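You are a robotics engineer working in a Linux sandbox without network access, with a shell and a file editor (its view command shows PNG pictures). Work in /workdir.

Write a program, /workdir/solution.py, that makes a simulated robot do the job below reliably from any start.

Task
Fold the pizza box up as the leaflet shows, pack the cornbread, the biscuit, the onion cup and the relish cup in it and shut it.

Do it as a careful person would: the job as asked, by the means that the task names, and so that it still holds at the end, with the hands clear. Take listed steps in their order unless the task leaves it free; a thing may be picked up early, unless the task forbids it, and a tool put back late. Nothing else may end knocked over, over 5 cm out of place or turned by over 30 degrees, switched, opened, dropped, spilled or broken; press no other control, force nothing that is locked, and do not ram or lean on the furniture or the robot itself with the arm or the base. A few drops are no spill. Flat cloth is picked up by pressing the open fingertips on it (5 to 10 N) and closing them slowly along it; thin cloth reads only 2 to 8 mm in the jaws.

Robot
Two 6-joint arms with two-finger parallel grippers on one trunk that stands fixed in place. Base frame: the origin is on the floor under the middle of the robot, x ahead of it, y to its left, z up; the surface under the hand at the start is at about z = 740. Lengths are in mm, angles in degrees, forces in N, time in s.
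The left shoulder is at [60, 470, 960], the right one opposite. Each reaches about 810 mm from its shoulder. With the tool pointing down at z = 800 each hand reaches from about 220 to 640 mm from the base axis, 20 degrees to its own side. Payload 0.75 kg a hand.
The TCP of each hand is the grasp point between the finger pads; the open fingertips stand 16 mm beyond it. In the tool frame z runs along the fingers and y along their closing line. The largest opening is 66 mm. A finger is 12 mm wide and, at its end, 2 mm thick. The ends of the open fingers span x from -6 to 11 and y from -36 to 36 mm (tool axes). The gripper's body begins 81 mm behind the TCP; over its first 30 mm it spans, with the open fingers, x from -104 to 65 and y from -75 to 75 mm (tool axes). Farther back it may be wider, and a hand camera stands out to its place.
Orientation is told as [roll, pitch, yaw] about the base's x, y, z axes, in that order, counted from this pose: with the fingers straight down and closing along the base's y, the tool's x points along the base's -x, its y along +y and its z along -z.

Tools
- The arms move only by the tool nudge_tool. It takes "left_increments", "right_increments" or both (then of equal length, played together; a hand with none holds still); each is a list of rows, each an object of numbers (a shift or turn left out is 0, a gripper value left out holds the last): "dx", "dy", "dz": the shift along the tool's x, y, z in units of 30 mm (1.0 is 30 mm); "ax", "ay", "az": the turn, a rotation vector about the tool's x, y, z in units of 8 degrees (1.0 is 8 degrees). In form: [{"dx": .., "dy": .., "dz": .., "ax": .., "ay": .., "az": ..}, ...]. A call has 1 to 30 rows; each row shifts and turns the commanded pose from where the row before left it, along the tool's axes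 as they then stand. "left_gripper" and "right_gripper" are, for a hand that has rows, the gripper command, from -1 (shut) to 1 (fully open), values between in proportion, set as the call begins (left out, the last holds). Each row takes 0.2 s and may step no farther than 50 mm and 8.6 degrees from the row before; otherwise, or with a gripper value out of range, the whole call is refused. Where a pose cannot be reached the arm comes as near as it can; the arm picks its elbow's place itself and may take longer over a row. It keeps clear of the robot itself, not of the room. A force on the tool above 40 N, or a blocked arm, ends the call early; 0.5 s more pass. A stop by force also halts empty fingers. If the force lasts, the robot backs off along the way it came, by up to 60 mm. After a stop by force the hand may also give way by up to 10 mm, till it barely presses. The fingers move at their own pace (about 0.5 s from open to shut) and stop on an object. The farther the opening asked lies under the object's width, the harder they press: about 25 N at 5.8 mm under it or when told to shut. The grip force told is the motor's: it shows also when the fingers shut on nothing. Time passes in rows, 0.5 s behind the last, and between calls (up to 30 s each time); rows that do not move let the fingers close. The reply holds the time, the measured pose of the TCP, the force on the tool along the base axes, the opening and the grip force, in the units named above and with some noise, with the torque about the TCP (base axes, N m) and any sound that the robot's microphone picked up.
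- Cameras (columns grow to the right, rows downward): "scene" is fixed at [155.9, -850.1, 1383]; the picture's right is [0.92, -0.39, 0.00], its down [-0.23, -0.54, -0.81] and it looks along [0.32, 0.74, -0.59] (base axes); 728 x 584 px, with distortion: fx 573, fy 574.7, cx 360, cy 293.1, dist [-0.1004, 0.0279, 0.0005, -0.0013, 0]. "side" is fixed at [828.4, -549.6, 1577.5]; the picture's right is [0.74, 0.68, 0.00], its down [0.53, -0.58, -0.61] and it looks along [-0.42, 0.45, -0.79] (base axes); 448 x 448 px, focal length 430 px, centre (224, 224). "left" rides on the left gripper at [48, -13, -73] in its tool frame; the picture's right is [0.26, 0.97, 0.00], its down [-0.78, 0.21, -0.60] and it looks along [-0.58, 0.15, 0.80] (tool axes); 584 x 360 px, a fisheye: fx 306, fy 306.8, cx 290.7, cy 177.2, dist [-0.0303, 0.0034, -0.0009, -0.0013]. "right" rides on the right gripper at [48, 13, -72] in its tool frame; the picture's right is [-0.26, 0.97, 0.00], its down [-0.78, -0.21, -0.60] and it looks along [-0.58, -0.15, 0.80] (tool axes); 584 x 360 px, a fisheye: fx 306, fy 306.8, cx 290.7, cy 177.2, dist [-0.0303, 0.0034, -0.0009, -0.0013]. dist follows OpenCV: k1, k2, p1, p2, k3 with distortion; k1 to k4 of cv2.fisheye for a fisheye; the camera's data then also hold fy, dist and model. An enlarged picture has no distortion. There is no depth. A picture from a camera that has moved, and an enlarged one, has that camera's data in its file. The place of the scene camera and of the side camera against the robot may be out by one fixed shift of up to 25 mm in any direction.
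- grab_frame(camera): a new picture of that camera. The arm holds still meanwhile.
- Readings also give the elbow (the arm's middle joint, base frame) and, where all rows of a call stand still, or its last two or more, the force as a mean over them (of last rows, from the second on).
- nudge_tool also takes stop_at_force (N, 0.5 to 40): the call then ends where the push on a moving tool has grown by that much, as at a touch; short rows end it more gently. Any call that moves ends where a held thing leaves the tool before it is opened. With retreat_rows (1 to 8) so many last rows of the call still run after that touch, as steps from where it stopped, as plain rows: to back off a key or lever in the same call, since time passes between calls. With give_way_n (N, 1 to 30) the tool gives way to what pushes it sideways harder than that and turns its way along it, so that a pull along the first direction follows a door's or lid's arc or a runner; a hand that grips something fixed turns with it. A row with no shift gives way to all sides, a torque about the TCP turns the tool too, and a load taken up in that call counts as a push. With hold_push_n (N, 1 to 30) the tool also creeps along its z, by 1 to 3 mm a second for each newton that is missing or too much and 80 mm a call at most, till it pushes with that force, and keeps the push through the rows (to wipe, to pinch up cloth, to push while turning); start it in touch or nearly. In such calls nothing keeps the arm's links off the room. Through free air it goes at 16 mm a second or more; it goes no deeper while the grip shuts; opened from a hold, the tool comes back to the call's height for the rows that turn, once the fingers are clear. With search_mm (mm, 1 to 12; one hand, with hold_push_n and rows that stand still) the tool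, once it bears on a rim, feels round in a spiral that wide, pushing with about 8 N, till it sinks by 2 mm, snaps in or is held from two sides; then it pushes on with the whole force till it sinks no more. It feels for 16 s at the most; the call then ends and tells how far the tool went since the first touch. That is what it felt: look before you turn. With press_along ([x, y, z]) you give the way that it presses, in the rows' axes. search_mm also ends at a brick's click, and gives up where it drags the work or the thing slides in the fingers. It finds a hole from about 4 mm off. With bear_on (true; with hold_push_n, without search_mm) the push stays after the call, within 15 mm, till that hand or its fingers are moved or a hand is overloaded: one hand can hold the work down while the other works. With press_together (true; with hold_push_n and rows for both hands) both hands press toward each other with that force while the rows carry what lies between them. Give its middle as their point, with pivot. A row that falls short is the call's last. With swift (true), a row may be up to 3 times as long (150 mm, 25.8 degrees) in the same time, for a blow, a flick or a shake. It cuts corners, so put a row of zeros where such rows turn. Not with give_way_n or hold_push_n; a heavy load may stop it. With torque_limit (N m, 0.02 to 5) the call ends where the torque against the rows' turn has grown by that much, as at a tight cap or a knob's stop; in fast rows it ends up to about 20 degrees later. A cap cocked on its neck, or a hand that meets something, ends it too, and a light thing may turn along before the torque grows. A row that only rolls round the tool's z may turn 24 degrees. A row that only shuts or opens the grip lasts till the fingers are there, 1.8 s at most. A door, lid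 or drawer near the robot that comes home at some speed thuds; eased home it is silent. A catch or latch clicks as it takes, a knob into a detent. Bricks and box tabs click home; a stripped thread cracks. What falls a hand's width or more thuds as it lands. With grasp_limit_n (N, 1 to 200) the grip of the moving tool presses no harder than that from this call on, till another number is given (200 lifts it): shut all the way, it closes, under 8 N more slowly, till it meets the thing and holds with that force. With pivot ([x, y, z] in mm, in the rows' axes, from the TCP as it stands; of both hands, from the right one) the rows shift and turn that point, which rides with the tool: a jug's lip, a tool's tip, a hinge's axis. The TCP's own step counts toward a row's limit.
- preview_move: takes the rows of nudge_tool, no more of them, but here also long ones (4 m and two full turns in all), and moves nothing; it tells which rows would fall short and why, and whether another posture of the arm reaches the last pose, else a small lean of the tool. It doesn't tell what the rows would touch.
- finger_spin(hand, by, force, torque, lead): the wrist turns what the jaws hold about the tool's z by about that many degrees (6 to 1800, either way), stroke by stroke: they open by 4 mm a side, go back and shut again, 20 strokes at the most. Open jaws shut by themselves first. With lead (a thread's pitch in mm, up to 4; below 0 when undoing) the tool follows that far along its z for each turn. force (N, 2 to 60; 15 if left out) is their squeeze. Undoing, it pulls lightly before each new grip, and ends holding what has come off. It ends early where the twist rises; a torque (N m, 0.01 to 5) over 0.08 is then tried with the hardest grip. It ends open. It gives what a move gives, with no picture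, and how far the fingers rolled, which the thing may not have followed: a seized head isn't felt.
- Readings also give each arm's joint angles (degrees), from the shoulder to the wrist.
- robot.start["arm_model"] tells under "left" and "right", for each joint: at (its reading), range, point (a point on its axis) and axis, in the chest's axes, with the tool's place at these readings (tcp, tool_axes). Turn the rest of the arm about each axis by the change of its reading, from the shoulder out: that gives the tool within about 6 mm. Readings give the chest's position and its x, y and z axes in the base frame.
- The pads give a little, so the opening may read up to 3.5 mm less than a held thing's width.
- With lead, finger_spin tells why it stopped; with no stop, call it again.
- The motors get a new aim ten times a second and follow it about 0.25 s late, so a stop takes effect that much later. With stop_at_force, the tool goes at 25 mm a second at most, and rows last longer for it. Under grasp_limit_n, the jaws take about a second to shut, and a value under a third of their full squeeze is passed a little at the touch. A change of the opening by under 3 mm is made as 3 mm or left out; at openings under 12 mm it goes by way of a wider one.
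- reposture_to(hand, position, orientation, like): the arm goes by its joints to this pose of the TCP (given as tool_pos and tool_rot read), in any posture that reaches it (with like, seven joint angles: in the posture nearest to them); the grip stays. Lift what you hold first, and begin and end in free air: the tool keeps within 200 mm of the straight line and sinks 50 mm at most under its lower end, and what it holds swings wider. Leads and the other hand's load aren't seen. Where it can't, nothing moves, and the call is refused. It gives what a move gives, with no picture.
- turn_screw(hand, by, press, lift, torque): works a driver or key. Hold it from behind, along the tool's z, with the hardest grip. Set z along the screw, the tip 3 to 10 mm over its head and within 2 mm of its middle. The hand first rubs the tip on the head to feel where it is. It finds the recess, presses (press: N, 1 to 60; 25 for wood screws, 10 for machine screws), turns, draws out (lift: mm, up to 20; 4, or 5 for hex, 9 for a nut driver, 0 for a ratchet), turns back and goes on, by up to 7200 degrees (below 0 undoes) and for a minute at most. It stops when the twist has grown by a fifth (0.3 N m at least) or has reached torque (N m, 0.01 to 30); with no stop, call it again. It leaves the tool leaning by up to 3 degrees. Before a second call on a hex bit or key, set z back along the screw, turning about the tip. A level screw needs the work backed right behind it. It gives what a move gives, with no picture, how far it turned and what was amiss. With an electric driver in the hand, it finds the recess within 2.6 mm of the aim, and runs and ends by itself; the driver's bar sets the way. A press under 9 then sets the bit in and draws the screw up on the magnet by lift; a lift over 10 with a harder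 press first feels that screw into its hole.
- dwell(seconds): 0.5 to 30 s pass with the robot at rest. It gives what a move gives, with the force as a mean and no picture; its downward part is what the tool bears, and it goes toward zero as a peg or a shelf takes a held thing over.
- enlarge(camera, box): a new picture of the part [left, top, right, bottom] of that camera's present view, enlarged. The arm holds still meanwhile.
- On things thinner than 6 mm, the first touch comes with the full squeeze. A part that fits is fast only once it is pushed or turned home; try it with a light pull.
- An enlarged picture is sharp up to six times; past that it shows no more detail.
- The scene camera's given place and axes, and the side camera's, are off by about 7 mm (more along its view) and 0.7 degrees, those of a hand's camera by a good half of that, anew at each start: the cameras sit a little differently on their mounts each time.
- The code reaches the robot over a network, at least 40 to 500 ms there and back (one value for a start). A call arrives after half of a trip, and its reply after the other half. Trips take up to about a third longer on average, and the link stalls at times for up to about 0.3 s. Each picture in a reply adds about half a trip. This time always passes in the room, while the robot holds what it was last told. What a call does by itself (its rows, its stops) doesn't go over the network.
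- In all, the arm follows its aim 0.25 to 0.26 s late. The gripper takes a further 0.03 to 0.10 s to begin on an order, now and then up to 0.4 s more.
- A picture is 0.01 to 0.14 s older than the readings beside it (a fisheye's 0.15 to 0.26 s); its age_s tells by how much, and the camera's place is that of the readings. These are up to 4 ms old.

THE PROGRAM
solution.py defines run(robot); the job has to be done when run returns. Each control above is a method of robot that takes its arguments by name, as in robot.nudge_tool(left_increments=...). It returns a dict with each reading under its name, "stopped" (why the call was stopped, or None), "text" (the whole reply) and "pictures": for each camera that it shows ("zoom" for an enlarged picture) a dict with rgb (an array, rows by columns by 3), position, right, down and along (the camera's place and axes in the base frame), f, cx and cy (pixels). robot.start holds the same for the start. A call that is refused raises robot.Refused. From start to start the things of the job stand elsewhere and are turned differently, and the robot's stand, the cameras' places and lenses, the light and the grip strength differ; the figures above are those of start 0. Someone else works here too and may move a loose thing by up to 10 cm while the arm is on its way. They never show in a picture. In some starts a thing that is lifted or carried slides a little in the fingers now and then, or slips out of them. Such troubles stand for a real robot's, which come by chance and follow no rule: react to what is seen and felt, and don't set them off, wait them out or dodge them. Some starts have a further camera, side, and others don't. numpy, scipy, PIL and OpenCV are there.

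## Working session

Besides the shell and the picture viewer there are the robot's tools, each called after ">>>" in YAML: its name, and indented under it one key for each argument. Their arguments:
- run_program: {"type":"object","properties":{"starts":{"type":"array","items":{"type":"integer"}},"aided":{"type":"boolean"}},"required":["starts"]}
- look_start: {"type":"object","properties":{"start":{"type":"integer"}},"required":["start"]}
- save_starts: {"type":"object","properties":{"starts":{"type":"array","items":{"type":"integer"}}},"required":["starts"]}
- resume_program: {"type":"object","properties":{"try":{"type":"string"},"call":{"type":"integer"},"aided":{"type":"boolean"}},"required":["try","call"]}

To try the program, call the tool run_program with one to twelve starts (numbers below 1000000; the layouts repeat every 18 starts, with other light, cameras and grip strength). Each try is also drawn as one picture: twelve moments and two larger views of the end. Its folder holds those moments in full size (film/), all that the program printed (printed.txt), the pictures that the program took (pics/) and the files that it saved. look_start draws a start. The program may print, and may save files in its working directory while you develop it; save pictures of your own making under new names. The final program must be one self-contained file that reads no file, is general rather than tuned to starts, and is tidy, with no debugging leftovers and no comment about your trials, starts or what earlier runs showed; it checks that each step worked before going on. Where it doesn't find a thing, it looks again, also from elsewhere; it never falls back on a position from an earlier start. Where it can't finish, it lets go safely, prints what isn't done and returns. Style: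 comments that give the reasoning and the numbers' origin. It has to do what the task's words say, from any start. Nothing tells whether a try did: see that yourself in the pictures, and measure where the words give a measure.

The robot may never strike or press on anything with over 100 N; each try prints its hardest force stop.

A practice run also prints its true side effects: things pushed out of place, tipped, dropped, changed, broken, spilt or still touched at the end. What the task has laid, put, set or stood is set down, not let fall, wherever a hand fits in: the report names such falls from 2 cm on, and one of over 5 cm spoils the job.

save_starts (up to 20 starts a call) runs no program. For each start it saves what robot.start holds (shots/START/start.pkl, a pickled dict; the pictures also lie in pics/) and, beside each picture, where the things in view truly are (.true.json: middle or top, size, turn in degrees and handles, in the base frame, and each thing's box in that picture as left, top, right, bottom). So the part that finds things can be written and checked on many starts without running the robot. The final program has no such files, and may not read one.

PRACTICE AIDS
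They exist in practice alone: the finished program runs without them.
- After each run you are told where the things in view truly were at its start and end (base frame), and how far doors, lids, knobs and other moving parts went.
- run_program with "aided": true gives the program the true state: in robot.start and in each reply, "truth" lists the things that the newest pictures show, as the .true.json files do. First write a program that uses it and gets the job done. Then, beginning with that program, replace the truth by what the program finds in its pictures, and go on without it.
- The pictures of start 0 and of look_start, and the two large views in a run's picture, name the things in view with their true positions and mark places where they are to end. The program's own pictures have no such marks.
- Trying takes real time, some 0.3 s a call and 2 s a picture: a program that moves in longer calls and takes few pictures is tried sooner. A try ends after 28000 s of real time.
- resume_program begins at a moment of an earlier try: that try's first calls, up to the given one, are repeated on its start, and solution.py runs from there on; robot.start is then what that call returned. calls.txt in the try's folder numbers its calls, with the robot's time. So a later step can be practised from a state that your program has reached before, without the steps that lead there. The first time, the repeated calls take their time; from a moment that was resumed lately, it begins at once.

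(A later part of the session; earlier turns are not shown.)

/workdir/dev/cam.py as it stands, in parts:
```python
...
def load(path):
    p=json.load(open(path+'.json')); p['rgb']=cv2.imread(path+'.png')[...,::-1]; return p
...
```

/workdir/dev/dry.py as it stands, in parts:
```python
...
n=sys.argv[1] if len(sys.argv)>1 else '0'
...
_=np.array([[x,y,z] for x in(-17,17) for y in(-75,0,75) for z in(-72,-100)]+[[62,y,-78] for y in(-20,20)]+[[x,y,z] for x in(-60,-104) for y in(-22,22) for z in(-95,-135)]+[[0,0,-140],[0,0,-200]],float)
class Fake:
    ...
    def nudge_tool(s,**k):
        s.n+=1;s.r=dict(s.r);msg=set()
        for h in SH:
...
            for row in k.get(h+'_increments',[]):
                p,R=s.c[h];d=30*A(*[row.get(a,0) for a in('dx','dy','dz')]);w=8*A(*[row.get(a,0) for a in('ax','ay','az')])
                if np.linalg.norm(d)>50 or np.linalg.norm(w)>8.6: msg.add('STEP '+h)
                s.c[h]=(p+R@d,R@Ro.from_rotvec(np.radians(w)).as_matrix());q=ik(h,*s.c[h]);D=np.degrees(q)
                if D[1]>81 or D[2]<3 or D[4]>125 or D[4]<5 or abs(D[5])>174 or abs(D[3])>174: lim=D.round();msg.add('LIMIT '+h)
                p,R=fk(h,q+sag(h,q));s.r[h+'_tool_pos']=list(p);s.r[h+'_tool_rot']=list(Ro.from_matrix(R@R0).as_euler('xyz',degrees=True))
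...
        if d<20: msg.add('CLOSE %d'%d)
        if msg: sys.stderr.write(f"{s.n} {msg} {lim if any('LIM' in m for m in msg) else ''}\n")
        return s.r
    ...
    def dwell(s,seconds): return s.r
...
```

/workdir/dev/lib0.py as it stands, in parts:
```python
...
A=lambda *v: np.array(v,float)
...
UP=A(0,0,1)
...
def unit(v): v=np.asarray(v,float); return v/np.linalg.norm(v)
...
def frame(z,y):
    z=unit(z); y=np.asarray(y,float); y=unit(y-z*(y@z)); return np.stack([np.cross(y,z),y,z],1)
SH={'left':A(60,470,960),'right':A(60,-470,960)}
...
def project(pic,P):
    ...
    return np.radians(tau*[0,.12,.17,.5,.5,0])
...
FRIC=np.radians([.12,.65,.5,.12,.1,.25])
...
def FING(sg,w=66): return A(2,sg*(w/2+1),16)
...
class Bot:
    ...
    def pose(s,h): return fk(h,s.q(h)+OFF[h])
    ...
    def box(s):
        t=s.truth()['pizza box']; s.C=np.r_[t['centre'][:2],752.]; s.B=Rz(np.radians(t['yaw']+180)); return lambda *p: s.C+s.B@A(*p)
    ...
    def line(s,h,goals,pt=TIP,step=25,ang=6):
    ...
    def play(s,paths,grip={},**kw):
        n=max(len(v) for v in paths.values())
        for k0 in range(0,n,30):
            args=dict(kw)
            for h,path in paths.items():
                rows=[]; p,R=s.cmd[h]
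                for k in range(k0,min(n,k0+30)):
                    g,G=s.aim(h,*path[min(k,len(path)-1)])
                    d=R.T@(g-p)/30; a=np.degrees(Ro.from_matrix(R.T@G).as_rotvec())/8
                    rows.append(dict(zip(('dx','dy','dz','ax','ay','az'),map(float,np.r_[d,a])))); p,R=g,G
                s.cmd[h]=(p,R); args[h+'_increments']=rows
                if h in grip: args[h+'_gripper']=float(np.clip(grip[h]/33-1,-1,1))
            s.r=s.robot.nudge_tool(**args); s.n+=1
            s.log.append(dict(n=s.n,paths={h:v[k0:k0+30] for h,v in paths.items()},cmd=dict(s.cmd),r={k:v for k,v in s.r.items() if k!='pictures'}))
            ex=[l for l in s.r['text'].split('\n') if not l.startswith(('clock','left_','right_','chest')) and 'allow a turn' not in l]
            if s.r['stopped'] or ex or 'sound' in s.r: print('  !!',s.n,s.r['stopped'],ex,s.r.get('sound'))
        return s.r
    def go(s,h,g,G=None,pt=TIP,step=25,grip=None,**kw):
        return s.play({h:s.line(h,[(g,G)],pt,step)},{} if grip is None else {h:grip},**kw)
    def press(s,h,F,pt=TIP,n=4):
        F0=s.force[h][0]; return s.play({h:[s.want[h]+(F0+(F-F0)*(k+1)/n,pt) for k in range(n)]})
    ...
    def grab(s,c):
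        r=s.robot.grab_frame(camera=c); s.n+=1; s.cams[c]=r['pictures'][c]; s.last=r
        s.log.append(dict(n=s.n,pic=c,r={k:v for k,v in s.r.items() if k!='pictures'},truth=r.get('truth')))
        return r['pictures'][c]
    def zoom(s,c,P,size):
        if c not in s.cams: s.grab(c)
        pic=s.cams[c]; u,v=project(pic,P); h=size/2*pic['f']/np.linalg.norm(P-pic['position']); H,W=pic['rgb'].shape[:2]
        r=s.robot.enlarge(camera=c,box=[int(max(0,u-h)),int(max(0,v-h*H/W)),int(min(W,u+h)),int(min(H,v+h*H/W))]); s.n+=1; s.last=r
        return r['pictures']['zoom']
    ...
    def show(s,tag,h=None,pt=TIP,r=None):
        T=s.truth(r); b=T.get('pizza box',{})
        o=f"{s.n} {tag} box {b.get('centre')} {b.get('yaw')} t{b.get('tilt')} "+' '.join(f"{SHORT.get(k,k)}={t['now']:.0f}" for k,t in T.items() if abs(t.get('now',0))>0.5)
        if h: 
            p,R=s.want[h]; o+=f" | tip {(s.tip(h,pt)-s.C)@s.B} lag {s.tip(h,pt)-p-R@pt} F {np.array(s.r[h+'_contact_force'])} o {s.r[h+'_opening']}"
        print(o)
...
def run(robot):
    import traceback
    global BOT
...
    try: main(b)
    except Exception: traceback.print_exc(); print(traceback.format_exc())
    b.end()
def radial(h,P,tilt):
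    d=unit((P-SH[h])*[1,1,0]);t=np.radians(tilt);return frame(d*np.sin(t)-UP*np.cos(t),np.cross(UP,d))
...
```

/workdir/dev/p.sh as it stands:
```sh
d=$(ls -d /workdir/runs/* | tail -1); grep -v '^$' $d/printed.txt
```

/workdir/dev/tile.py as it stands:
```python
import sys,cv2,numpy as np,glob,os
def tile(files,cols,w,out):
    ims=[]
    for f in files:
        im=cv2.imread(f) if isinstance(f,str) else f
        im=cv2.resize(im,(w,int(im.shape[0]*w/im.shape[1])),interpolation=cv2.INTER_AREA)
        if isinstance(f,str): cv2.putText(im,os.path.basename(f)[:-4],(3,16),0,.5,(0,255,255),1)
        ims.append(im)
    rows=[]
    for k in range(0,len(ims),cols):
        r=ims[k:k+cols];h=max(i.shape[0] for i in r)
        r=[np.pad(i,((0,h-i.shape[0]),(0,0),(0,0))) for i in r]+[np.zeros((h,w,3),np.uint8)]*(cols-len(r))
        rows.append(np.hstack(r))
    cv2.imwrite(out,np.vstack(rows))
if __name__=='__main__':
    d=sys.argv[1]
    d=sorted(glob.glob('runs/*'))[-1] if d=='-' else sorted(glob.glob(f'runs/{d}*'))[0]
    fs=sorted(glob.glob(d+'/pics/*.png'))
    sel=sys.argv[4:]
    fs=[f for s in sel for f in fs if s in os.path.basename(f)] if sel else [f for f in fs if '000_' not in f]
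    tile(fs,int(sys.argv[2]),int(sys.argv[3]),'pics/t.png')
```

View /workdir/pics/t.png

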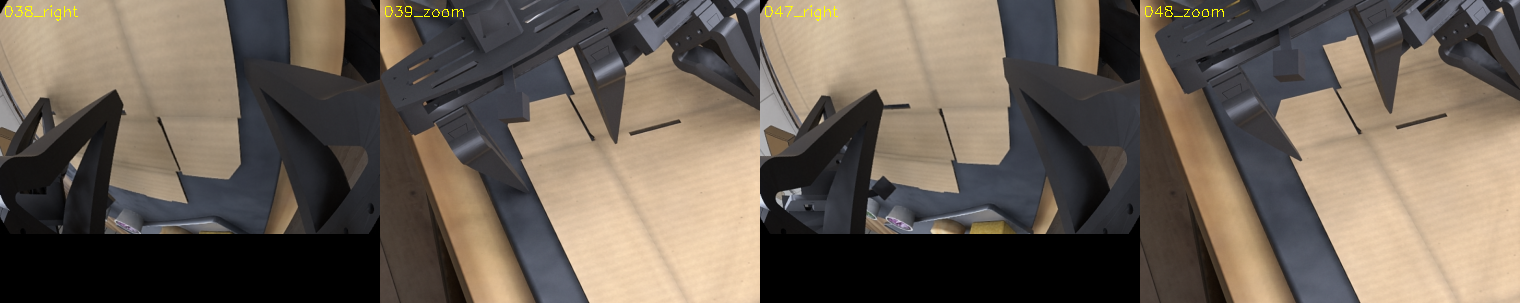

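```bash
cd /workdir
cat > dev/body.py <<'E'
import numpy as np
def blk(x0,x1,y0,y1,z0,z1,s=9):
    g=np.stack(np.meshgrid(*[np.linspace(a,b,max(2,int(abs(b-a)/s)+1)) for a,b in((x0,x1),(y0,y1),(z0,z1))],indexing='ij'),-1)
    m=np.ones(g.shape[:3],bool);m[1:-1,1:-1,1:-1]=0;return g[m]
def body(h):
    c=13 if h=='right' else -13
    return np.vstack([blk(-20,20,-75,75,-72,-102),blk(-25,35,-30,30,-100,-140),blk(-108,-60,-22,22,-94,-140),blk(-60,-25,-12,12,-115,-135),blk(40,64,c-10,c+10,-68,-92),blk(-25,25,-28,28,-140,-220)])
def fingers(w):
    o=[]
    for d in np.arange(0,84,6):
        hw=min(5+.325*d,28);y0=.096*d;y1=min(1.7+.445*d,27)
        o+=[[2+x,sg*(w/2+y),16-d] for x in np.linspace(-hw,hw,5) for y in(y0,y1) for sg in(1,-1)]
    return np.array(o)
E
python3 - <<'E'
s=open('dev/dry.py').read()
s=s.replace("BODY=np.array","from body import *\nfrom scipy.spatial import cKDTree\nBODY={h:body(h) for h in SH};WID={h:66 for h in SH}\n_=np.array")
s=s.replace("(p+BODY@R.T)","(p+BODY[h]@R.T)").replace("            for row in k.get","            if h+'_gripper' in k: WID[h]=33*(k[h+'_gripper']+1)\n            for row in k.get")
s=s.replace("a,b=[s.c[h][0]+BODY@s.c[h][1].T for h in SH];d=np.linalg.norm(a[:,None]-b,axis=2).min()","Wn=g['BOT'].want;a,b=[Wn[h][0]+np.vstack([BODY[h],fingers(WID[h])])@Wn[h][1].T for h in SH];d=cKDTree(a).query(b)[0].min()").replace("d<35","d<20")
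open('dev/dry.py','w').write(s)
s=open('dev/lib0.py').read()
s=s.replace("    b=Bot(robot)\n","    global BOT\n    BOT=b=Bot(robot)\n").replace("KP=A(45,265,227,10,37,10)","KP=A(150,265,227,20,45,10)")
s+='''def radial(h,P,tilt):
    d=unit((P-SH[h])*[1,1,0]);t=np.radians(tilt);return frame(d*np.sin(t)-UP*np.cos(t),np.cross(UP,d))
cs=lambda a:np.cos(np.radians(a)); sn=lambda a:np.sin(np.radians(a))
'''
open('dev/lib0.py','w').write(s)
E
cat dev/lib0.py dev/e2.py > solution.py; python3 dev/dry.py 2>&1 | tr '\n' ' '
cat > dev/e3.py <<'E'
def main(b):
    W=b.box()
    P=W(0,0,3)
    b.go('right',P+UP*30,frame(A(0,.3,-1),A(0,1,0)),grip=0);b.go('right',P+UP*1,step=5);b.press('right',-UP*18);b.show('p','right')
    f=FING(1);h='left';W=b.box()
    b.go(h,W(0,216,60),frame(A(0,-sn(22),-cs(22)),A(0,1,0)),f)
    b.go(h,W(0,216,10),pt=f)
    b.go(h,W(0,215,1),pt=f,step=3);b.show('r',h,f)
    b.go(h,W(0,208,0),pt=f,step=2);b.show('r',h,f)
    for F in (3,6):
        b.press(h,A(0,-F,0),f);b.show(F,h,f)
    b.grab(h);b.zoom('side',W(0,200,20),200)
    for a in (3,6,10,20,30,40,50):
        u=A(0,cs(a),sn(a))
        b.play({h:[p+(-6*u,f) for p in b.line(h,[(W(0,156,1)+52*u,None)],f,3)]});b.show(a,h,f)
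    b.grab(h);b.zoom('side',W(0,200,20),200)
    b.press(h,0*UP,f);b.go(h,W(0,225,50),pt=f);b.show('off')
    b.r=b.robot.dwell(seconds=10);b.show('10s')
E
cat dev/lib0.py dev/e3.py > solution.py; echo; python3 dev/dry.py
```

```text
24 {'BODYLOW left'}  25 {'CLOSE 3'}  26 {'CLOSE 2'}  27 {'CLOSE 2'}  28 {'CLOSE 2'}  29 {'CLOSE 2'}  32 {'CLOSE 1'}  33 {'CLOSE 2'}  34 {'CLOSE 2'}  35 {'CLOSE 1'}  36 {'CLOSE 0'}  37 {'CLOSE 1'}  40 {'CLOSE 1'}  41 {'CLOSE 15'}  dry ok 
dry ok
```

>>> run_program:
  starts: [0]
  aided: true

```text
start 0: the program ran to its end; ended at 40 s after 23 calls; force stops 0; side effects: pz box is still touched; picture: runs/010_start0/film.png
truly, at the start (base frame, mm): pizza box middle [452.0, -150.0, 753.0], turned -179.0 degrees; cornbread middle [334.0, 158.0, 770.0], turned -68.0 degrees; pizza box inside top [452.0, -151.0, 755.0], turned -179.0 degrees; biscuit middle [406.0, 170.0, 769.0], turned 103.0 degrees; onion cup middle [490.0, 164.0, 766.0], turned 91.0 degrees; relish cup middle [569.0, 165.0, 766.0], turned 91.0 degrees; sheet pan middle [435.0, 220.0, 757.0], turned 126.0 degrees; pizza box right side middle [334.0, -151.0, 753.0], turned to 0.0 degrees (shut 90.0, open 0.0); pizza box right front ear middle [333.0, -29.0, 753.0], turned to -0.0 degrees (shut 90.0, open 0.0); black packing board middle [453.0, -171.0, 746.0], turned -89.0 degrees; pizza box front wall middle [451.0, -26.0, 753.0], turned to -0.0 degrees (shut 90.0, open 0.0); pizza box right back ear middle [336.0, -274.0, 753.0], turned to 0.0 degrees (shut 90.0, open 0.0); pizza box inner wall middle [450.0, 33.0, 753.0], turned to 0.0 degrees (shut 90.0, open 0.0); pizza box wall top middle [451.0, 3.0, 753.0], turned to -0.0 degrees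 (shut 90.0, open 0.0); pizza box back wall middle [454.0, -273.0, 753.0], turned to -0.0 degrees (shut 90.0, open 0.0); pizza box left side middle [570.0, -148.0, 753.0], turned to 0.0 degrees (shut 90.0, open 0.0)
truly, at the end (base frame, mm): pizza box middle [452.0, -150.0, 753.0], turned -179.0 degrees; cornbread middle [334.0, 158.0, 770.0], turned -68.0 degrees; pizza box inside top [452.0, -152.0, 755.0], turned -179.0 degrees; biscuit middle [406.0, 170.0, 769.0], turned 103.0 degrees; onion cup middle [490.0, 164.0, 766.0], turned 91.0 degrees; relish cup middle [569.0, 165.0, 766.0], turned 91.0 degrees; black packing board middle [453.0, -172.0, 746.0], turned -89.0 degrees; pizza box inner wall middle [450.0, 32.0, 755.0], turned to 1.3 degrees (shut 90.0, open 0.0); pizza box wall top middle [451.0, 3.0, 754.0], turned to 1.2 degrees (shut 90.0, open 0.0); pizza box front wall middle [451.0, -27.0, 754.0], turned to 0.4 degrees (shut 90.0, open 0.0); pizza box right side middle [334.0, -151.0, 753.0], turned to 0.0 degrees (shut 90.0, open 0.0); pizza box back wall middle [454.0, -273.0, 753.0], turned to 0.0 degrees (shut 90.0, open 0.0); pizza box left side middle [571.0, -149.0, 753.0], turned to 0.0 degrees (shut 90.0, open 0.0); pizza box right front ear middle [333.0, -29.0, 753.0], turned to -0.0 degrees (shut 90.0, open 0.0); pizza box left front ear middle [569.0, -26.0, 753.0], turned to -0.0 degrees (shut 90.0, open 0.0); pizza box right back ear middle [336.0, -274.0, 753.0], turned to 0.0 degrees (shut 90.0, open 0.0)
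truly, parts that move: pizza box right side turns from 90 (shut) to 0 (open) degrees: 0 at the start, 0 to 0 on the way, 0 at the end; pizza box right front ear turns from 90 (shut) to 0 (open) degrees: -0 at the start, -0 to -0 on the way, -0 at the end; pizza box front wall turns from 90 (shut) to 0 (open) degrees: -0 at the start, -0 to 1.8 on the way, 0.4 at the end; pizza box right back ear turns from 90 (shut) to 0 (open) degrees: 0 at the start, 0 to 0 on the way, 0 at the end; pizza box inner wall turns from 90 (shut) to 0 (open) degrees: 0 at the start, 0 to 1.3 on the way, 1.3 at the end; pizza box wall top turns from 90 (shut) to 0 (open) degrees: -0 at the start, -0 to 1.2 on the way, 1.2 at the end; pizza box back wall turns from 90 (shut) to 0 (open) degrees: -0 at the start, -0 to -0 on the way, 0 at the end; pizza box left side turns from 90 (shut) to 0 (open) degrees: 0 at the start, 0 to 0 on the way, 0 at the end
```

```bash
cd /workdir; sh dev/p.sh; python3 dev/tile.py - 4 380
```

```text
3 p box [452.0, -150.0, 753.0] -179.0 t0  | tip [-1.2 -0.4  4.3] lag [-1.2 -0.4  0.3] F [ 0.1  1.2 22.2] o 0.0
6 r box [452.0, -150.0, 753.0] -179.0 t0  | tip [  0.4 216.6   1.7] lag [0.4 1.6 0.7] F [-8.8  8.   6.2] o 65.9
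7 r box [452.0, -150.0, 753.0] -179.0 t0  | tip [  3.5 211.9   1.6] lag [3.4 4.  1.6] F [-7.4  9.3  4.3] o 66.0
8 3 box [452.0, -150.0, 753.0] -179.0 t0  | tip [  3.7 207.2   1.6] lag [ 3.7 -0.7  1.6] F [-5.3  7.2  4.4] o 66.0
9 6 box [452.0, -150.0, 753.0] -179.0 t0  | tip [  3.8 206.9   1.6] lag [ 3.8 -1.1  1.6] F [-0.5  6.9  4.3] o 66.0
12 3 box [452.0, -150.0, 753.0] -179.0 t0  | tip [  3.7 206.8   2. ] lag [ 2.8 -1.1 -1.7] F [ 8.  -1.3 -2.9] o 66.0
13 6 box [452.0, -150.0, 753.0] -179.0 t0 fw=1 | tip [  3.7 206.9   3.1] lag [ 2.8 -0.8 -3.3] F [ 8.1 -0.7 -5.6] o 66.0
14 10 box [452.0, -150.0, 753.0] -179.0 t0 fw=2 | tip [  4.  206.7   5.8] lag [ 3.1 -0.5 -4.2] F [ 4.3  0.6 -5.2] o 66.0
15 20 box [452.0, -150.0, 753.0] -179.0 t0 iw=1 wt=1 | tip [ -3.  199.1  15.3] lag [-3.7 -5.8 -3.5] F [ 1.5  0.6 -5.1] o 66.0
16 30 box [452.0, -150.0, 753.0] -179.0 t0 iw=1 wt=1 | tip [ -7.8 191.8  22.6] lag [-8.4 -9.4 -4.4] F [-1.   2.4 -4.3] o 66.0
17 40 box [452.0, -150.0, 753.0] -179.0 t0 wt=1 iw=1 | tip [ -4.5 188.2  32.9] lag [-5.1 -7.7 -1.5] F [-5.8  5.9 -0.4] o 66.0
18 50 box [452.0, -150.0, 753.0] -179.0 t0 wt=1 iw=1 | tip [ -4.7 186.2  34.6] lag [-5.2 -3.3 -6.2] F [-9.   9.6  1.8] o 66.0
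22 off box [452.0, -150.0, 753.0] -179.0 t0 iw=1 wt=1
22 10s box [452.0, -150.0, 753.0] -179.0 t0 iw=1 wt=1
```

View /workdir/pics/t.png

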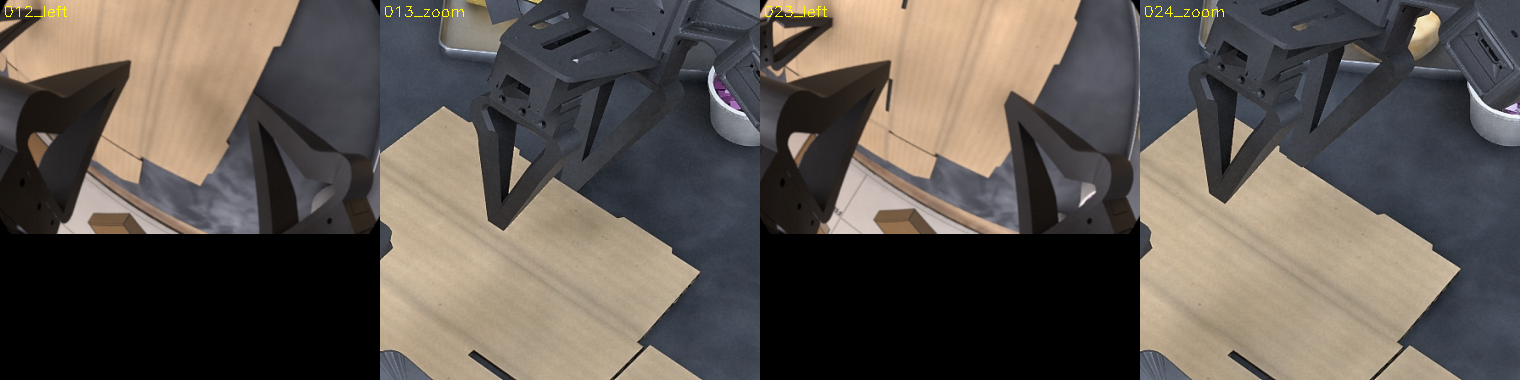

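```bash
cd /workdir
cat > dev/e4.py <<'E'
def main(b):
    W=b.box()
    P=W(0,60,3)
    b.go('right',W(0,-380,100),frame(A(0,sn(50),-cs(50)),A(0,1,0)),FING(-1))
    b.go('left',P+UP*50,radial('left',P,40),grip=0)
    b.go('left',P+UP*10,step=10);b.go('left',P+UP*4,step=2);b.press('left',-UP*16)
    f=FING(-1);h='right';W=b.box()
    b.go(h,W(0,-386,10),pt=f)
    b.go(h,W(0,-385,1),pt=f,step=3);b.show('r',h,f)
    b.go(h,W(0,-378,0),pt=f,step=2);b.show('r',h,f)
    for F in (3,6,9):
        b.press(h,A(0,F,-1),f);b.show(F,h,f)
    b.grab(h);b.zoom('scene',W(0,-370,20),200)
    b.press(h,A(0,4,0),f)
    for z in (3,6,9,12):
        b.go(h,W(0,-378,z),pt=f,step=2);b.show(z,h,f)
    b.zoom('scene',W(0,-370,20),200)
    b.press(h,0*UP,f);b.go(h,W(0,-400,30),pt=f);b.show('off')
    b.press('left',0*UP);b.go('left',P+A(-30,80,80))
    b.go(h,W(0,-80,80),frame(-UP,A(0,1,0)));b.go(h,W(0,-80,4),step=10);b.press(h,-UP*6);b.go(h,W(-50,-80,4),step=6);b.press(h,0*UP);b.go(h,W(-50,-80,80));b.grab('scene');b.show('drag',h)
    W=b.box();f=FING(1);y=-40
    b.go(h,W(-160,y,60),frame(A(sn(40),0,-cs(40)),A(-1,0,0)),f)
    P=W(20,30,3)
    b.go('left',P+UP*50,radial('left',P,40),grip=66)
    b.go('left',P+UP*10,step=10);b.go('left',P+UP*4,step=2);b.press('left',-UP*16);W=b.box()
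    b.go(h,W(-155,y,-7),pt=f,step=10);b.go(h,W(-136,y,-6),pt=f,step=5);b.show('under',h,f)
    arc=lambda a:(W(-91.5-42*cs(a)-2*sn(a),y,1.5+42*sn(a)-2*cs(a)),None)
    last=0
    for a in (10,20,0,45,20,0,70,40,20):
        b.play({h:b.line(h,[arc(x) for x in np.linspace(last,a,5)[1:]],f,5)});last=a;b.show(a,h,f)
    b.zoom('scene',W(-100,0,20),400)
    for i in range(2): b.r=b.robot.dwell(seconds=15);b.show('15s')
E
cat dev/lib0.py dev/e4.py > solution.py; echo; python3 dev/dry.py 2>&1 | tr '\n' ' '
```

```text
5 {'BODYLOW left'}  35 {'BODYLOW left'}  dry ok 
```

>>> run_program:
  starts: [0]
  aided: true

```text
start 0: the program ran to its end; ended at 107 s after 49 calls; force stops 0; side effects: pz box is still touched; picture: runs/011_start0/film.png
truly, at the start (base frame, mm): pizza box middle [452.0, -150.0, 753.0], turned -179.0 degrees; cornbread middle [334.0, 158.0, 770.0], turned -68.0 degrees; pizza box inside top [452.0, -151.0, 755.0], turned -179.0 degrees; biscuit middle [406.0, 170.0, 769.0], turned 103.0 degrees; onion cup middle [490.0, 164.0, 766.0], turned 91.0 degrees; relish cup middle [569.0, 165.0, 766.0], turned 91.0 degrees; sheet pan middle [435.0, 220.0, 757.0], turned 126.0 degrees; pizza box right side middle [334.0, -151.0, 753.0], turned to 0.0 degrees (shut 90.0, open 0.0); pizza box right front ear middle [333.0, -29.0, 753.0], turned to -0.0 degrees (shut 90.0, open 0.0); black packing board middle [453.0, -171.0, 746.0], turned -89.0 degrees; pizza box front wall middle [451.0, -26.0, 753.0], turned to -0.0 degrees (shut 90.0, open 0.0); pizza box right back ear middle [336.0, -274.0, 753.0], turned to 0.0 degrees (shut 90.0, open 0.0); pizza box inner wall middle [450.0, 33.0, 753.0], turned to 0.0 degrees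 (shut 90.0, open 0.0); pizza box wall top middle [451.0, 3.0, 753.0], turned to -0.0 degrees (shut 90.0, open 0.0); pizza box back wall middle [454.0, -273.0, 753.0], turned to -0.0 degrees (shut 90.0, open 0.0); pizza box left side middle [570.0, -148.0, 753.0], turned to 0.0 degrees (shut 90.0, open 0.0)
truly, at the end (base frame, mm): pizza box middle [414.0, -151.0, 753.0], turned -180.0 degrees; cornbread middle [334.0, 159.0, 770.0], turned -68.0 degrees; pizza box inside top [415.0, -153.0, 755.0], turned -180.0 degrees; biscuit middle [406.0, 170.0, 769.0], turned 103.0 degrees; onion cup middle [490.0, 164.0, 766.0], turned 91.0 degrees; relish cup middle [569.0, 165.0, 766.0], turned 91.0 degrees; black packing board middle [452.0, -171.0, 746.0], turned -89.0 degrees; pizza box front wall middle [414.0, -28.0, 753.0], turned to 0.0 degrees (shut 90.0, open 0.0); pizza box right side middle [296.0, -152.0, 753.0], turned to 0.0 degrees (shut 90.0, open 0.0); pizza box left side middle [533.0, -151.0, 753.0], turned to 0.0 degrees (shut 90.0, open 0.0); pizza box wall top middle [413.0, 2.0, 753.0], turned to -0.0 degrees (shut 90.0, open 0.0); pizza box right back ear middle [297.0, -275.0, 754.0], turned to 0.0 degrees (shut 90.0, open 0.0); pizza box left front ear middle [532.0, -28.0, 754.0], turned to 0.0 degrees (shut 90.0, open 0.0); pizza box inner wall middle [413.0, 31.0, 753.0], turned to -0.0 degrees (shut 90.0, open 0.0); pizza box right front ear middle [296.0, -30.0, 754.0], turned to 0.0 degrees (shut 90.0, open 0.0); pizza box back wall middle [415.0, -275.0, 753.0], turned to 0.0 degrees (shut 90.0, open 0.0)
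truly, parts that move: pizza box right side turns from 90 (shut) to 0 (open) degrees: 0 at the start, 0 to 0 on the way, 0 at the end; pizza box right front ear turns from 90 (shut) to 0 (open) degrees: -0 at the start, -0 to -0 on the way, 0 at the end; pizza box front wall turns from 90 (shut) to 0 (open) degrees: -0 at the start, -0 to -0 on the way, 0 at the end; pizza box right back ear turns from 90 (shut) to 0 (open) degrees: 0 at the start, 0 to 0 on the way, 0 at the end; pizza box inner wall turns from 90 (shut) to 0 (open) degrees: 0 at the start, 0 to 0 on the way, -0 at the end; pizza box wall top turns from 90 (shut) to 0 (open) degrees: -0 at the start, -0 to -0 on the way, -0 at the end; pizza box back wall turns from 90 (shut) to 0 (open) degrees: -0 at the start, -0 to -0 on the way, 0 at the end; pizza box left side turns from 90 (shut) to 0 (open) degrees: 0 at the start, 0 to 0 on the way, 0 at the end
```

```bash
cd /workdir; sh dev/p.sh; python3 dev/tile.py - 3 450 zoom
```

```text
7 r box [452.0, -150.0, 753.0] -179.0 t0  | tip [  -0.5 -383.2    1.9] lag [-0.6  1.8  0.9] F [-7.2  3.4  6.4] o 65.5
8 r box [452.0, -150.0, 753.0] -179.0 t0  | tip [   0.5 -381.8    1.6] lag [ 0.6 -3.8  1.6] F [ 5.4 -5.2  1.7] o 65.5
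9 3 box [452.0, -150.0, 753.0] -179.0 t0  | tip [   0.3 -377.4    1.9] lag [0.3 0.6 1.9] F [ 7.  -5.9 -0.8] o 65.8
10 6 box [452.0, -150.0, 753.0] -179.0 t0  | tip [  -0.1 -377.1    2.4] lag [-0.2  0.9  2.4] F [ 1.5 -5.8 -0.8] o 66.0
11 9 box [452.0, -150.0, 753.0] -179.0 t0  | tip [   0.6 -377.     3. ] lag [0.6 1.  3. ] F [ 2.6 -8.2 -2.1] o 66.0
15 3 box [452.0, -150.0, 753.0] -179.0 t0  | tip [  -0.2 -376.8    3.6] lag [-0.3  1.2  0.6] F [ 7.7 -6.2 -5.4] o 66.0
16 6 box [452.0, -150.0, 753.0] -179.0 t0 lid=1 | tip [  -0.3 -376.7    6.1] lag [-0.3  1.2  0.1] F [ 7.1 -6.  -5.9] o 66.0
17 9 box [452.0, -150.0, 753.0] -179.0 t0 lid=1 | tip [  -0.4 -376.7    8.6] lag [-0.4  1.3 -0.4] F [ 8.6 -6.5 -5.8] o 66.0
18 12 box [452.0, -150.0, 753.0] -180.0 t0 lid=1 | tip [  -0.7 -376.7   11.7] lag [-0.7  1.2 -0.3] F [ 6.8 -6.6 -5.9] o 66.0
21 off box [452.0, -150.0, 753.0] -180.0 t0 
30 drag box [415.0, -152.0, 753.0] -180.0 t0  | tip [-50.6 -82.5  79.6] lag [-0.6 -2.5 -0.4] F [-1.4 -1.4 -4.9] o 66.0
  !! 36 None ["right hand out of reach, approached as far as the arm can: row 2 (row 2: the arm would meet the robot's body; short by 4.0 mm and 0.0 degrees)"] None
37 under box [415.0, -151.0, 753.0] -180.0 t0  | tip [-143.   -49.3   40.9] lag [-7.  -9.3 46.9] F [-3.  -5.9  3.6] o 66.0
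38 10 box [415.0, -151.0, 753.0] -180.0 t0  | tip [-138.9  -48.3   55.3] lag [-5.7 -8.3 48.5] F [-1.9 -1.3 -5.8] o 66.0
39 20 box [415.0, -151.0, 753.0] -180.0 t0  | tip [-137.3  -47.8   62.2] lag [-5.7 -7.8 48.2] F [-1.6 -1.5 -5.6] o 66.0
40 0 box [415.0, -151.0, 753.0] -180.0 t0  | tip [-137.4  -46.    49. ] lag [-3.9 -6.  49.5] F [ 0.2 -0.7  3.4] o 66.0
41 45 box [415.0, -151.0, 753.0] -180.0 t0  | tip [-128.   -47.    77.8] lag [-5.4 -7.  48. ] F [-1.1 -0.5 -5.6] o 66.0
42 20 box [415.0, -151.0, 753.0] -180.0 t0  | tip [-138.7  -50.7   61.1] lag [ -7.1 -10.7  47.1] F [0.8 1.3 3.6] o 66.0
43 0 box [415.0, -151.0, 753.0] -180.0 t0  | tip [-140.4  -51.8   46.3] lag [ -6.9 -11.8  46.8] F [0.5 0.1 2.4] o 66.0
44 70 box [415.0, -151.0, 753.0] -180.0 t0  | tip [-114.1  -47.7   87.4] lag [-6.4 -7.7 47.1] F [-1.8 -0.6 -5.9] o 66.0
45 40 box [415.0, -151.0, 753.0] -180.0 t0  | tip [-130.6  -50.7   74. ] lag [ -5.7 -10.7  47. ] F [1.2 1.5 3.9] o 66.0
46 20 box [415.0, -151.0, 753.0] -180.0 t0  | tip [-136.7  -51.    60.6] lag [ -5.  -11.   46.6] F [1.5 1.8 2.4] o 66.0
47 15s box [415.0, -151.0, 753.0] -180.0 t0 
47 15s box [414.0, -151.0, 753.0] -180.0 t0 
```

View /workdir/pics/t.png

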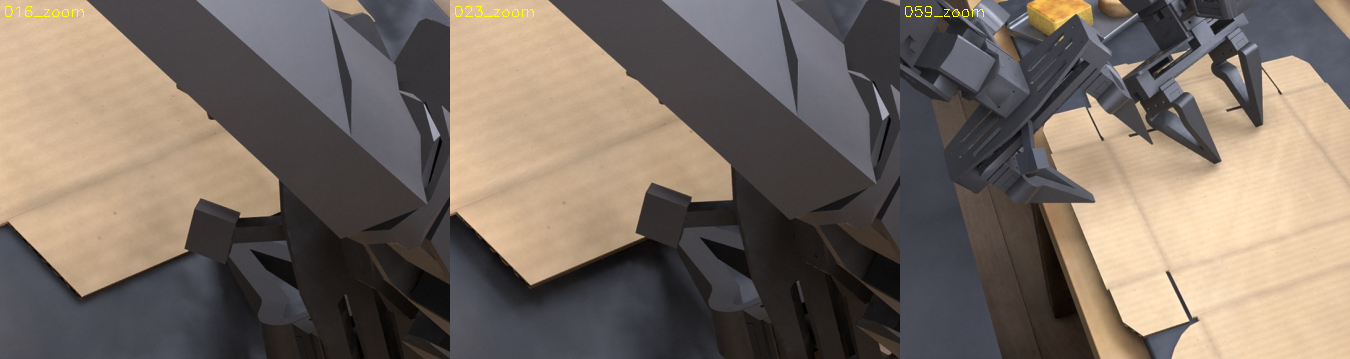

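```bash
cd /workdir; cat > /tmp/t.py <<'E'
import sys;sys.path.insert(0,'dev')
from lib0 import *
from tile import tile
ims=[]
for i in (4,17,7):
    p=pickle.load(open(f'shots/{i}/start.pkl','rb'))['pictures']['scene'];im=p['rgb'][...,::-1].copy()
    for x,z,c in((200,833,(0,0,255)),(160,833,(0,255,0)),(200,773,(255,0,0))):
        cv2.polylines(im,[project(p,[[x,y,z] for y in np.linspace(-600,600,30)]).astype(np.int32)],False,c)
    ims.append(im)
tile(ims,3,520,'pics/t.png')
E
python3 /tmp/t.py
```

```text
(no output)
```

View /workdir/pics/t.png

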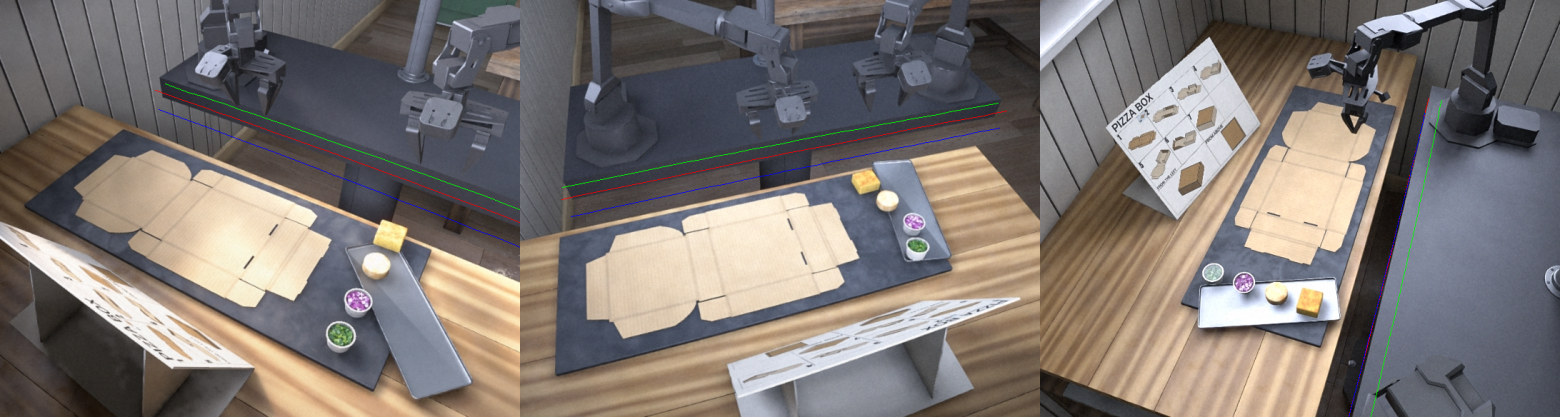

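```bash
cd /workdir
python3 - <<'E'
s=open('dev/dry.py').read()
s=s.replace("                if (p+BODY[h]@R.T)[:,2].min()<752: msg.add('BODYLOW '+h)","                Q=p+np.vstack([BODY[h],fingers(WID[h])])@R.T\n                if Q[:len(BODY[h]),2].min()<735: msg.add('BODYLOW '+h)\n                if ((Q[:,0]<192)&(Q[:,2]<842)).any(): msg.add('PLATFORM '+h)")
open('dev/dry.py','w').write(s)
E
cat > dev/e4.py <<'E'
def main(b):
    W=b.box();h='right'
    b.go(h,W(0,-80,80),frame(-UP,A(0,1,0)));b.go(h,W(0,-80,4),step=10);b.press(h,-UP*6);b.go(h,W(-45,-80,4),step=6);b.show('drag',h);b.press(h,0*UP);b.go(h,W(-45,-80,80));b.grab('scene');b.show('drag',h)
    W=b.box();f=FING(1);y=-70
    b.go(h,W(-150,y,60),frame(A(sn(17),0,-cs(17)),A(-1,0,0)),f)
    P=W(40,50,3)
    b.go('left',P+UP*50,radial('left',P,36),grip=66)
    b.go('left',P+UP*10,step=10);b.go('left',P+UP*4,step=2);b.press('left',-UP*16);W=b.box()
    b.go(h,W(-150,y,-9),pt=f,step=10);b.go(h,W(-141,y,-9),pt=f,step=5);b.show('under',h,f)
    arc=lambda a:(W(-91.5-52*cs(a),y,52*sn(a)-9),None)
    last=0
    for a in (10,20,0,30,45,20,0,50,70,90,60,40,20):
        b.play({h:b.line(h,[arc(x) for x in np.linspace(last,a,5)[1:]],f,5)});last=a;b.show(a,h,f)
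        if a in (45,90): b.zoom('scene',W(-100,0,20),400)
    for i in range(2): b.r=b.robot.dwell(seconds=15);b.show('15s')
E
cat dev/lib0.py dev/e4.py > solution.py; echo; python3 dev/dry.py 2>&1 | tr '\n' ' '
```

```text
dry ok 
```

>>> run_program:
  starts: [0]
  aided: true

```text
start 0: the program ran to its end; ended at 83 s after 31 calls; force stops 1, the hardest at 49 N; side effects: pz box is still touched; picture: runs/012_start0/film.png
truly, at the start (base frame, mm): pizza box middle [452.0, -150.0, 753.0], turned -179.0 degrees; cornbread middle [334.0, 158.0, 770.0], turned -68.0 degrees; pizza box inside top [452.0, -151.0, 755.0], turned -179.0 degrees; biscuit middle [406.0, 170.0, 769.0], turned 103.0 degrees; onion cup middle [490.0, 164.0, 766.0], turned 91.0 degrees; relish cup middle [569.0, 165.0, 766.0], turned 91.0 degrees; sheet pan middle [435.0, 220.0, 757.0], turned 126.0 degrees; pizza box right side middle [334.0, -151.0, 753.0], turned to 0.0 degrees (shut 90.0, open 0.0); pizza box right front ear middle [333.0, -29.0, 753.0], turned to -0.0 degrees (shut 90.0, open 0.0); black packing board middle [453.0, -171.0, 746.0], turned -89.0 degrees; pizza box front wall middle [451.0, -26.0, 753.0], turned to -0.0 degrees (shut 90.0, open 0.0); pizza box right back ear middle [336.0, -274.0, 753.0], turned to 0.0 degrees (shut 90.0, open 0.0); pizza box inner wall middle [450.0, 33.0, 753.0], turned to 0.0 degrees (shut 90.0, open 0.0); pizza box wall top middle [451.0, 3.0, 753.0], turned to -0.0 degrees (shut 90.0, open 0.0); pizza box back wall middle [454.0, -273.0, 753.0], turned to -0.0 degrees (shut 90.0, open 0.0); pizza box left side middle [570.0, -148.0, 753.0], turned to 0.0 degrees (shut 90.0, open 0.0)
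truly, at the end (base frame, mm): pizza box middle [423.0, -150.0, 753.0], turned -179.0 degrees; cornbread middle [334.0, 159.0, 770.0], turned -68.0 degrees; pizza box inside top [423.0, -152.0, 755.0], turned -179.0 degrees; biscuit middle [406.0, 170.0, 769.0], turned 103.0 degrees; onion cup middle [490.0, 164.0, 766.0], turned 91.0 degrees; relish cup middle [569.0, 165.0, 766.0], turned 91.0 degrees; pizza box right back ear middle [307.0, -274.0, 754.0], turned to 1.3 degrees (shut 90.0, open 0.0); pizza box front wall middle [422.0, -27.0, 753.0], turned to 0.0 degrees (shut 90.0, open 0.0); black packing board middle [453.0, -171.0, 746.0], turned -89.0 degrees; pizza box right side middle [305.0, -152.0, 753.0], turned to -0.0 degrees (shut 90.0, open 0.0); pizza box left side middle [541.0, -149.0, 754.0], turned to 0.0 degrees (shut 90.0, open 0.0); pizza box wall top middle [421.0, 3.0, 754.0], turned to -0.0 degrees (shut 90.0, open 0.0); pizza box left front ear middle [540.0, -26.0, 754.0], turned to 0.0 degrees (shut 90.0, open 0.0); pizza box back wall middle [425.0, -273.0, 754.0], turned to 0.0 degrees (shut 90.0, open 0.0); pizza box inner wall middle [421.0, 32.0, 754.0], turned to -0.0 degrees (shut 90.0, open 0.0); pizza box right front ear middle [304.0, -29.0, 754.0], turned to 0.2 degrees (shut 90.0, open 0.0)
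truly, parts that move: pizza box right side turns from 90 (shut) to 0 (open) degrees: 0 at the start, 0 to 5.6 on the way, -0 at the end; pizza box right front ear turns from 90 (shut) to 0 (open) degrees: -0 at the start, -0 to 0.2 on the way, 0.2 at the end; pizza box front wall turns from 90 (shut) to 0 (open) degrees: -0 at the start, -0 to -0 on the way, 0 at the end; pizza box right back ear turns from 90 (shut) to 0 (open) degrees: 0 at the start, 0 to 1.3 on the way, 1.3 at the end; pizza box inner wall turns from 90 (shut) to 0 (open) degrees: 0 at the start, 0 to 0 on the way, -0 at the end; pizza box wall top turns from 90 (shut) to 0 (open) degrees: -0 at the start, -0 to -0 on the way, -0 at the end; pizza box back wall turns from 90 (shut) to 0 (open) degrees: -0 at the start, -0 to -0 on the way, 0 at the end; pizza box left side turns from 90 (shut) to 0 (open) degrees: 0 at the start, 0 to 0 on the way, 0 at the end
```

```bash
cd /workdir; sh dev/p.sh; python3 dev/tile.py - 3 450 zoom
```

```text
4 drag box [425.0, -152.0, 753.0] -179.0 t0  | tip [-41.8 -84.3   4.3] lag [ 3.3 -4.2  0.3] F [8.3 3.2 2.7] o 66.0
7 drag box [424.0, -151.0, 753.0] -179.0 t0  | tip [-45.7 -79.6  76.1] lag [-0.7  0.4 -3.9] F [-1.1 -1.4 -4.5] o 66.0
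14 under box [423.0, -150.0, 753.0] -179.0 t0  | tip [-144.1  -71.   -10.5] lag [-3.1 -1.  -1.5] F [-4.3 -5.1  2.8] o 66.0
15 10 box [423.0, -150.0, 753.0] -179.0 t0  | tip [-146.   -71.5   -2.2] lag [-3.3 -1.6 -2.2] F [-0.1 -0.5 -5.8] o 66.0
16 20 box [423.0, -150.0, 753.0] -179.0 t0 ns=6 | tip [-145.1  -71.1    5.5] lag [-4.7 -1.2 -3.3] F [-3.4 -1.9 -8. ] o 66.0
17 0 box [423.0, -150.0, 753.0] -179.0 t0  | tip [-146.3  -71.6  -11. ] lag [-2.8 -1.6 -2. ] F [-1.1  0.8  6.3] o 66.0
18 30 box [423.0, -150.0, 753.0] -179.0 t0  | tip [-137.6  -68.5   17.1] lag [-1.   1.5  0.1] F [-1.2 -0.8 -5.1] o 66.0
19 45 box [423.0, -150.0, 753.0] -179.0 t0  | tip [-130.5  -68.    27. ] lag [-2.3  1.9 -0.8] F [-2.1 -0.2 -5.5] o 66.0
21 20 box [423.0, -150.0, 753.0] -179.0 t0  | tip [-140.3  -72.     7.1] lag [ 0.1 -2.  -1.7] F [2.1 2.4 4. ] o 66.0
  !! 22 stopped in row 4 (right hand): the force on the tool passed its limit at 49 N (the readings are from after the stop); the commanded pose is now the measured one ['stops so far: 1, the hardest at 49 N', 'stopped in row 4 (right hand): the force on the tool passed its limit at 49 N (the readings are from after the stop); the commanded pose is now the measured one'] None
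22 0 box [423.0, -150.0, 753.0] -179.0 t0 nbe=1 | tip [-141.8  -71.9    3.8] lag [ 1.7 -1.8 12.8] F [-1.3 -1.4  1.5] o 65.5
  !! 23 None ['stops so far: 1, the hardest at 49 N'] None
23 50 box [423.0, -150.0, 753.0] -179.0 t0 nbe=1 | tip [-120.2  -65.9   49.8] lag [ 4.7  4.2 18.9] F [-0.7  0.9 -4.6] o 66.0
  !! 24 None ['stops so far: 1, the hardest at 49 N'] None
24 70 box [423.0, -150.0, 753.0] -179.0 t0 nbe=1 | tip [-103.8  -67.2   58.7] lag [ 5.5  2.9 18.9] F [-4.4 -3.  -1. ] o 66.0
  !! 25 None ['stops so far: 1, the hardest at 49 N'] None
25 90 box [423.0, -150.0, 753.0] -179.0 t0 nbe=1 | tip [-88.  -67.9  60. ] lag [ 3.5  2.2 17. ] F [-6.2 -5.   0.7] o 66.0
  !! 27 None ['stops so far: 1, the hardest at 49 N'] None
27 60 box [423.0, -150.0, 753.0] -179.0 t0 nbe=1 | tip [-111.8  -69.1   54.3] lag [ 5.6  1.  18.3] F [ 6.6  6.3 -2.6] o 66.0
  !! 28 None ['stops so far: 1, the hardest at 49 N'] None
28 40 box [423.0, -150.0, 753.0] -179.0 t0 nbe=1 | tip [-125.2  -69.4   41.4] lag [ 6.1  0.7 17. ] F [1.3 1.2 3.8] o 66.0
  !! 29 None ['stops so far: 1, the hardest at 49 N'] None
29 20 box [423.0, -150.0, 753.0] -179.0 t0 nbe=1 | tip [-134.5  -70.5   25.8] lag [ 5.8 -0.4 17. ] F [1.2 0.5 3.5] o 66.0
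29 15s box [423.0, -150.0, 753.0] -179.0 t0 nbe=1
29 15s box [423.0, -150.0, 753.0] -179.0 t0 nbe=1
```

```bash
cd /workdir
python3 - <<'E'
s=open('dev/lib0.py').read()
s=s.replace("'chest'))","'chest','stop'))").replace("ex,s.r.get('sound'))\n","""ex,s.r.get('sound'))
            if s.r['stopped'] or any('out of reach' in l for l in ex): raise RuntimeError('stopped')
""")
s=s.replace("except Exception: traceback.print_exc(); print(traceback.format_exc())","except RuntimeError: b.show('abort'); b.grab('side'); b.grab('scene')\n    except Exception: traceback.print_exc(); print(traceback.format_exc())")
open('dev/lib0.py','w').write(s)
s=open('dev/e4.py').read()
s=s.replace("-UP*6);b.go(h,W(-45,-80,4),step=6)","-UP*10);b.go(h,W(-45,-80,4),step=6)").replace("W(-141,y,-9)","W(-134,y,-8)").replace("W(-91.5-52*cs(a),y,52*sn(a)-9)","W(-91.5-44*cs(a)-3*sn(a),y,44*sn(a)-8*cs(a))").replace("sn(17),0,-cs(17)","sn(20),0,-cs(20)").replace("30,45,20,0,50,70,90,60,40,20","30,45,20,50,70,90,60,40,20")
open('dev/e4.py','w').write(s)
E
cat dev/lib0.py dev/e4.py > solution.py; echo; python3 dev/dry.py 2>&1 | tr '\n' ' '
```

```text
dry ok 
```

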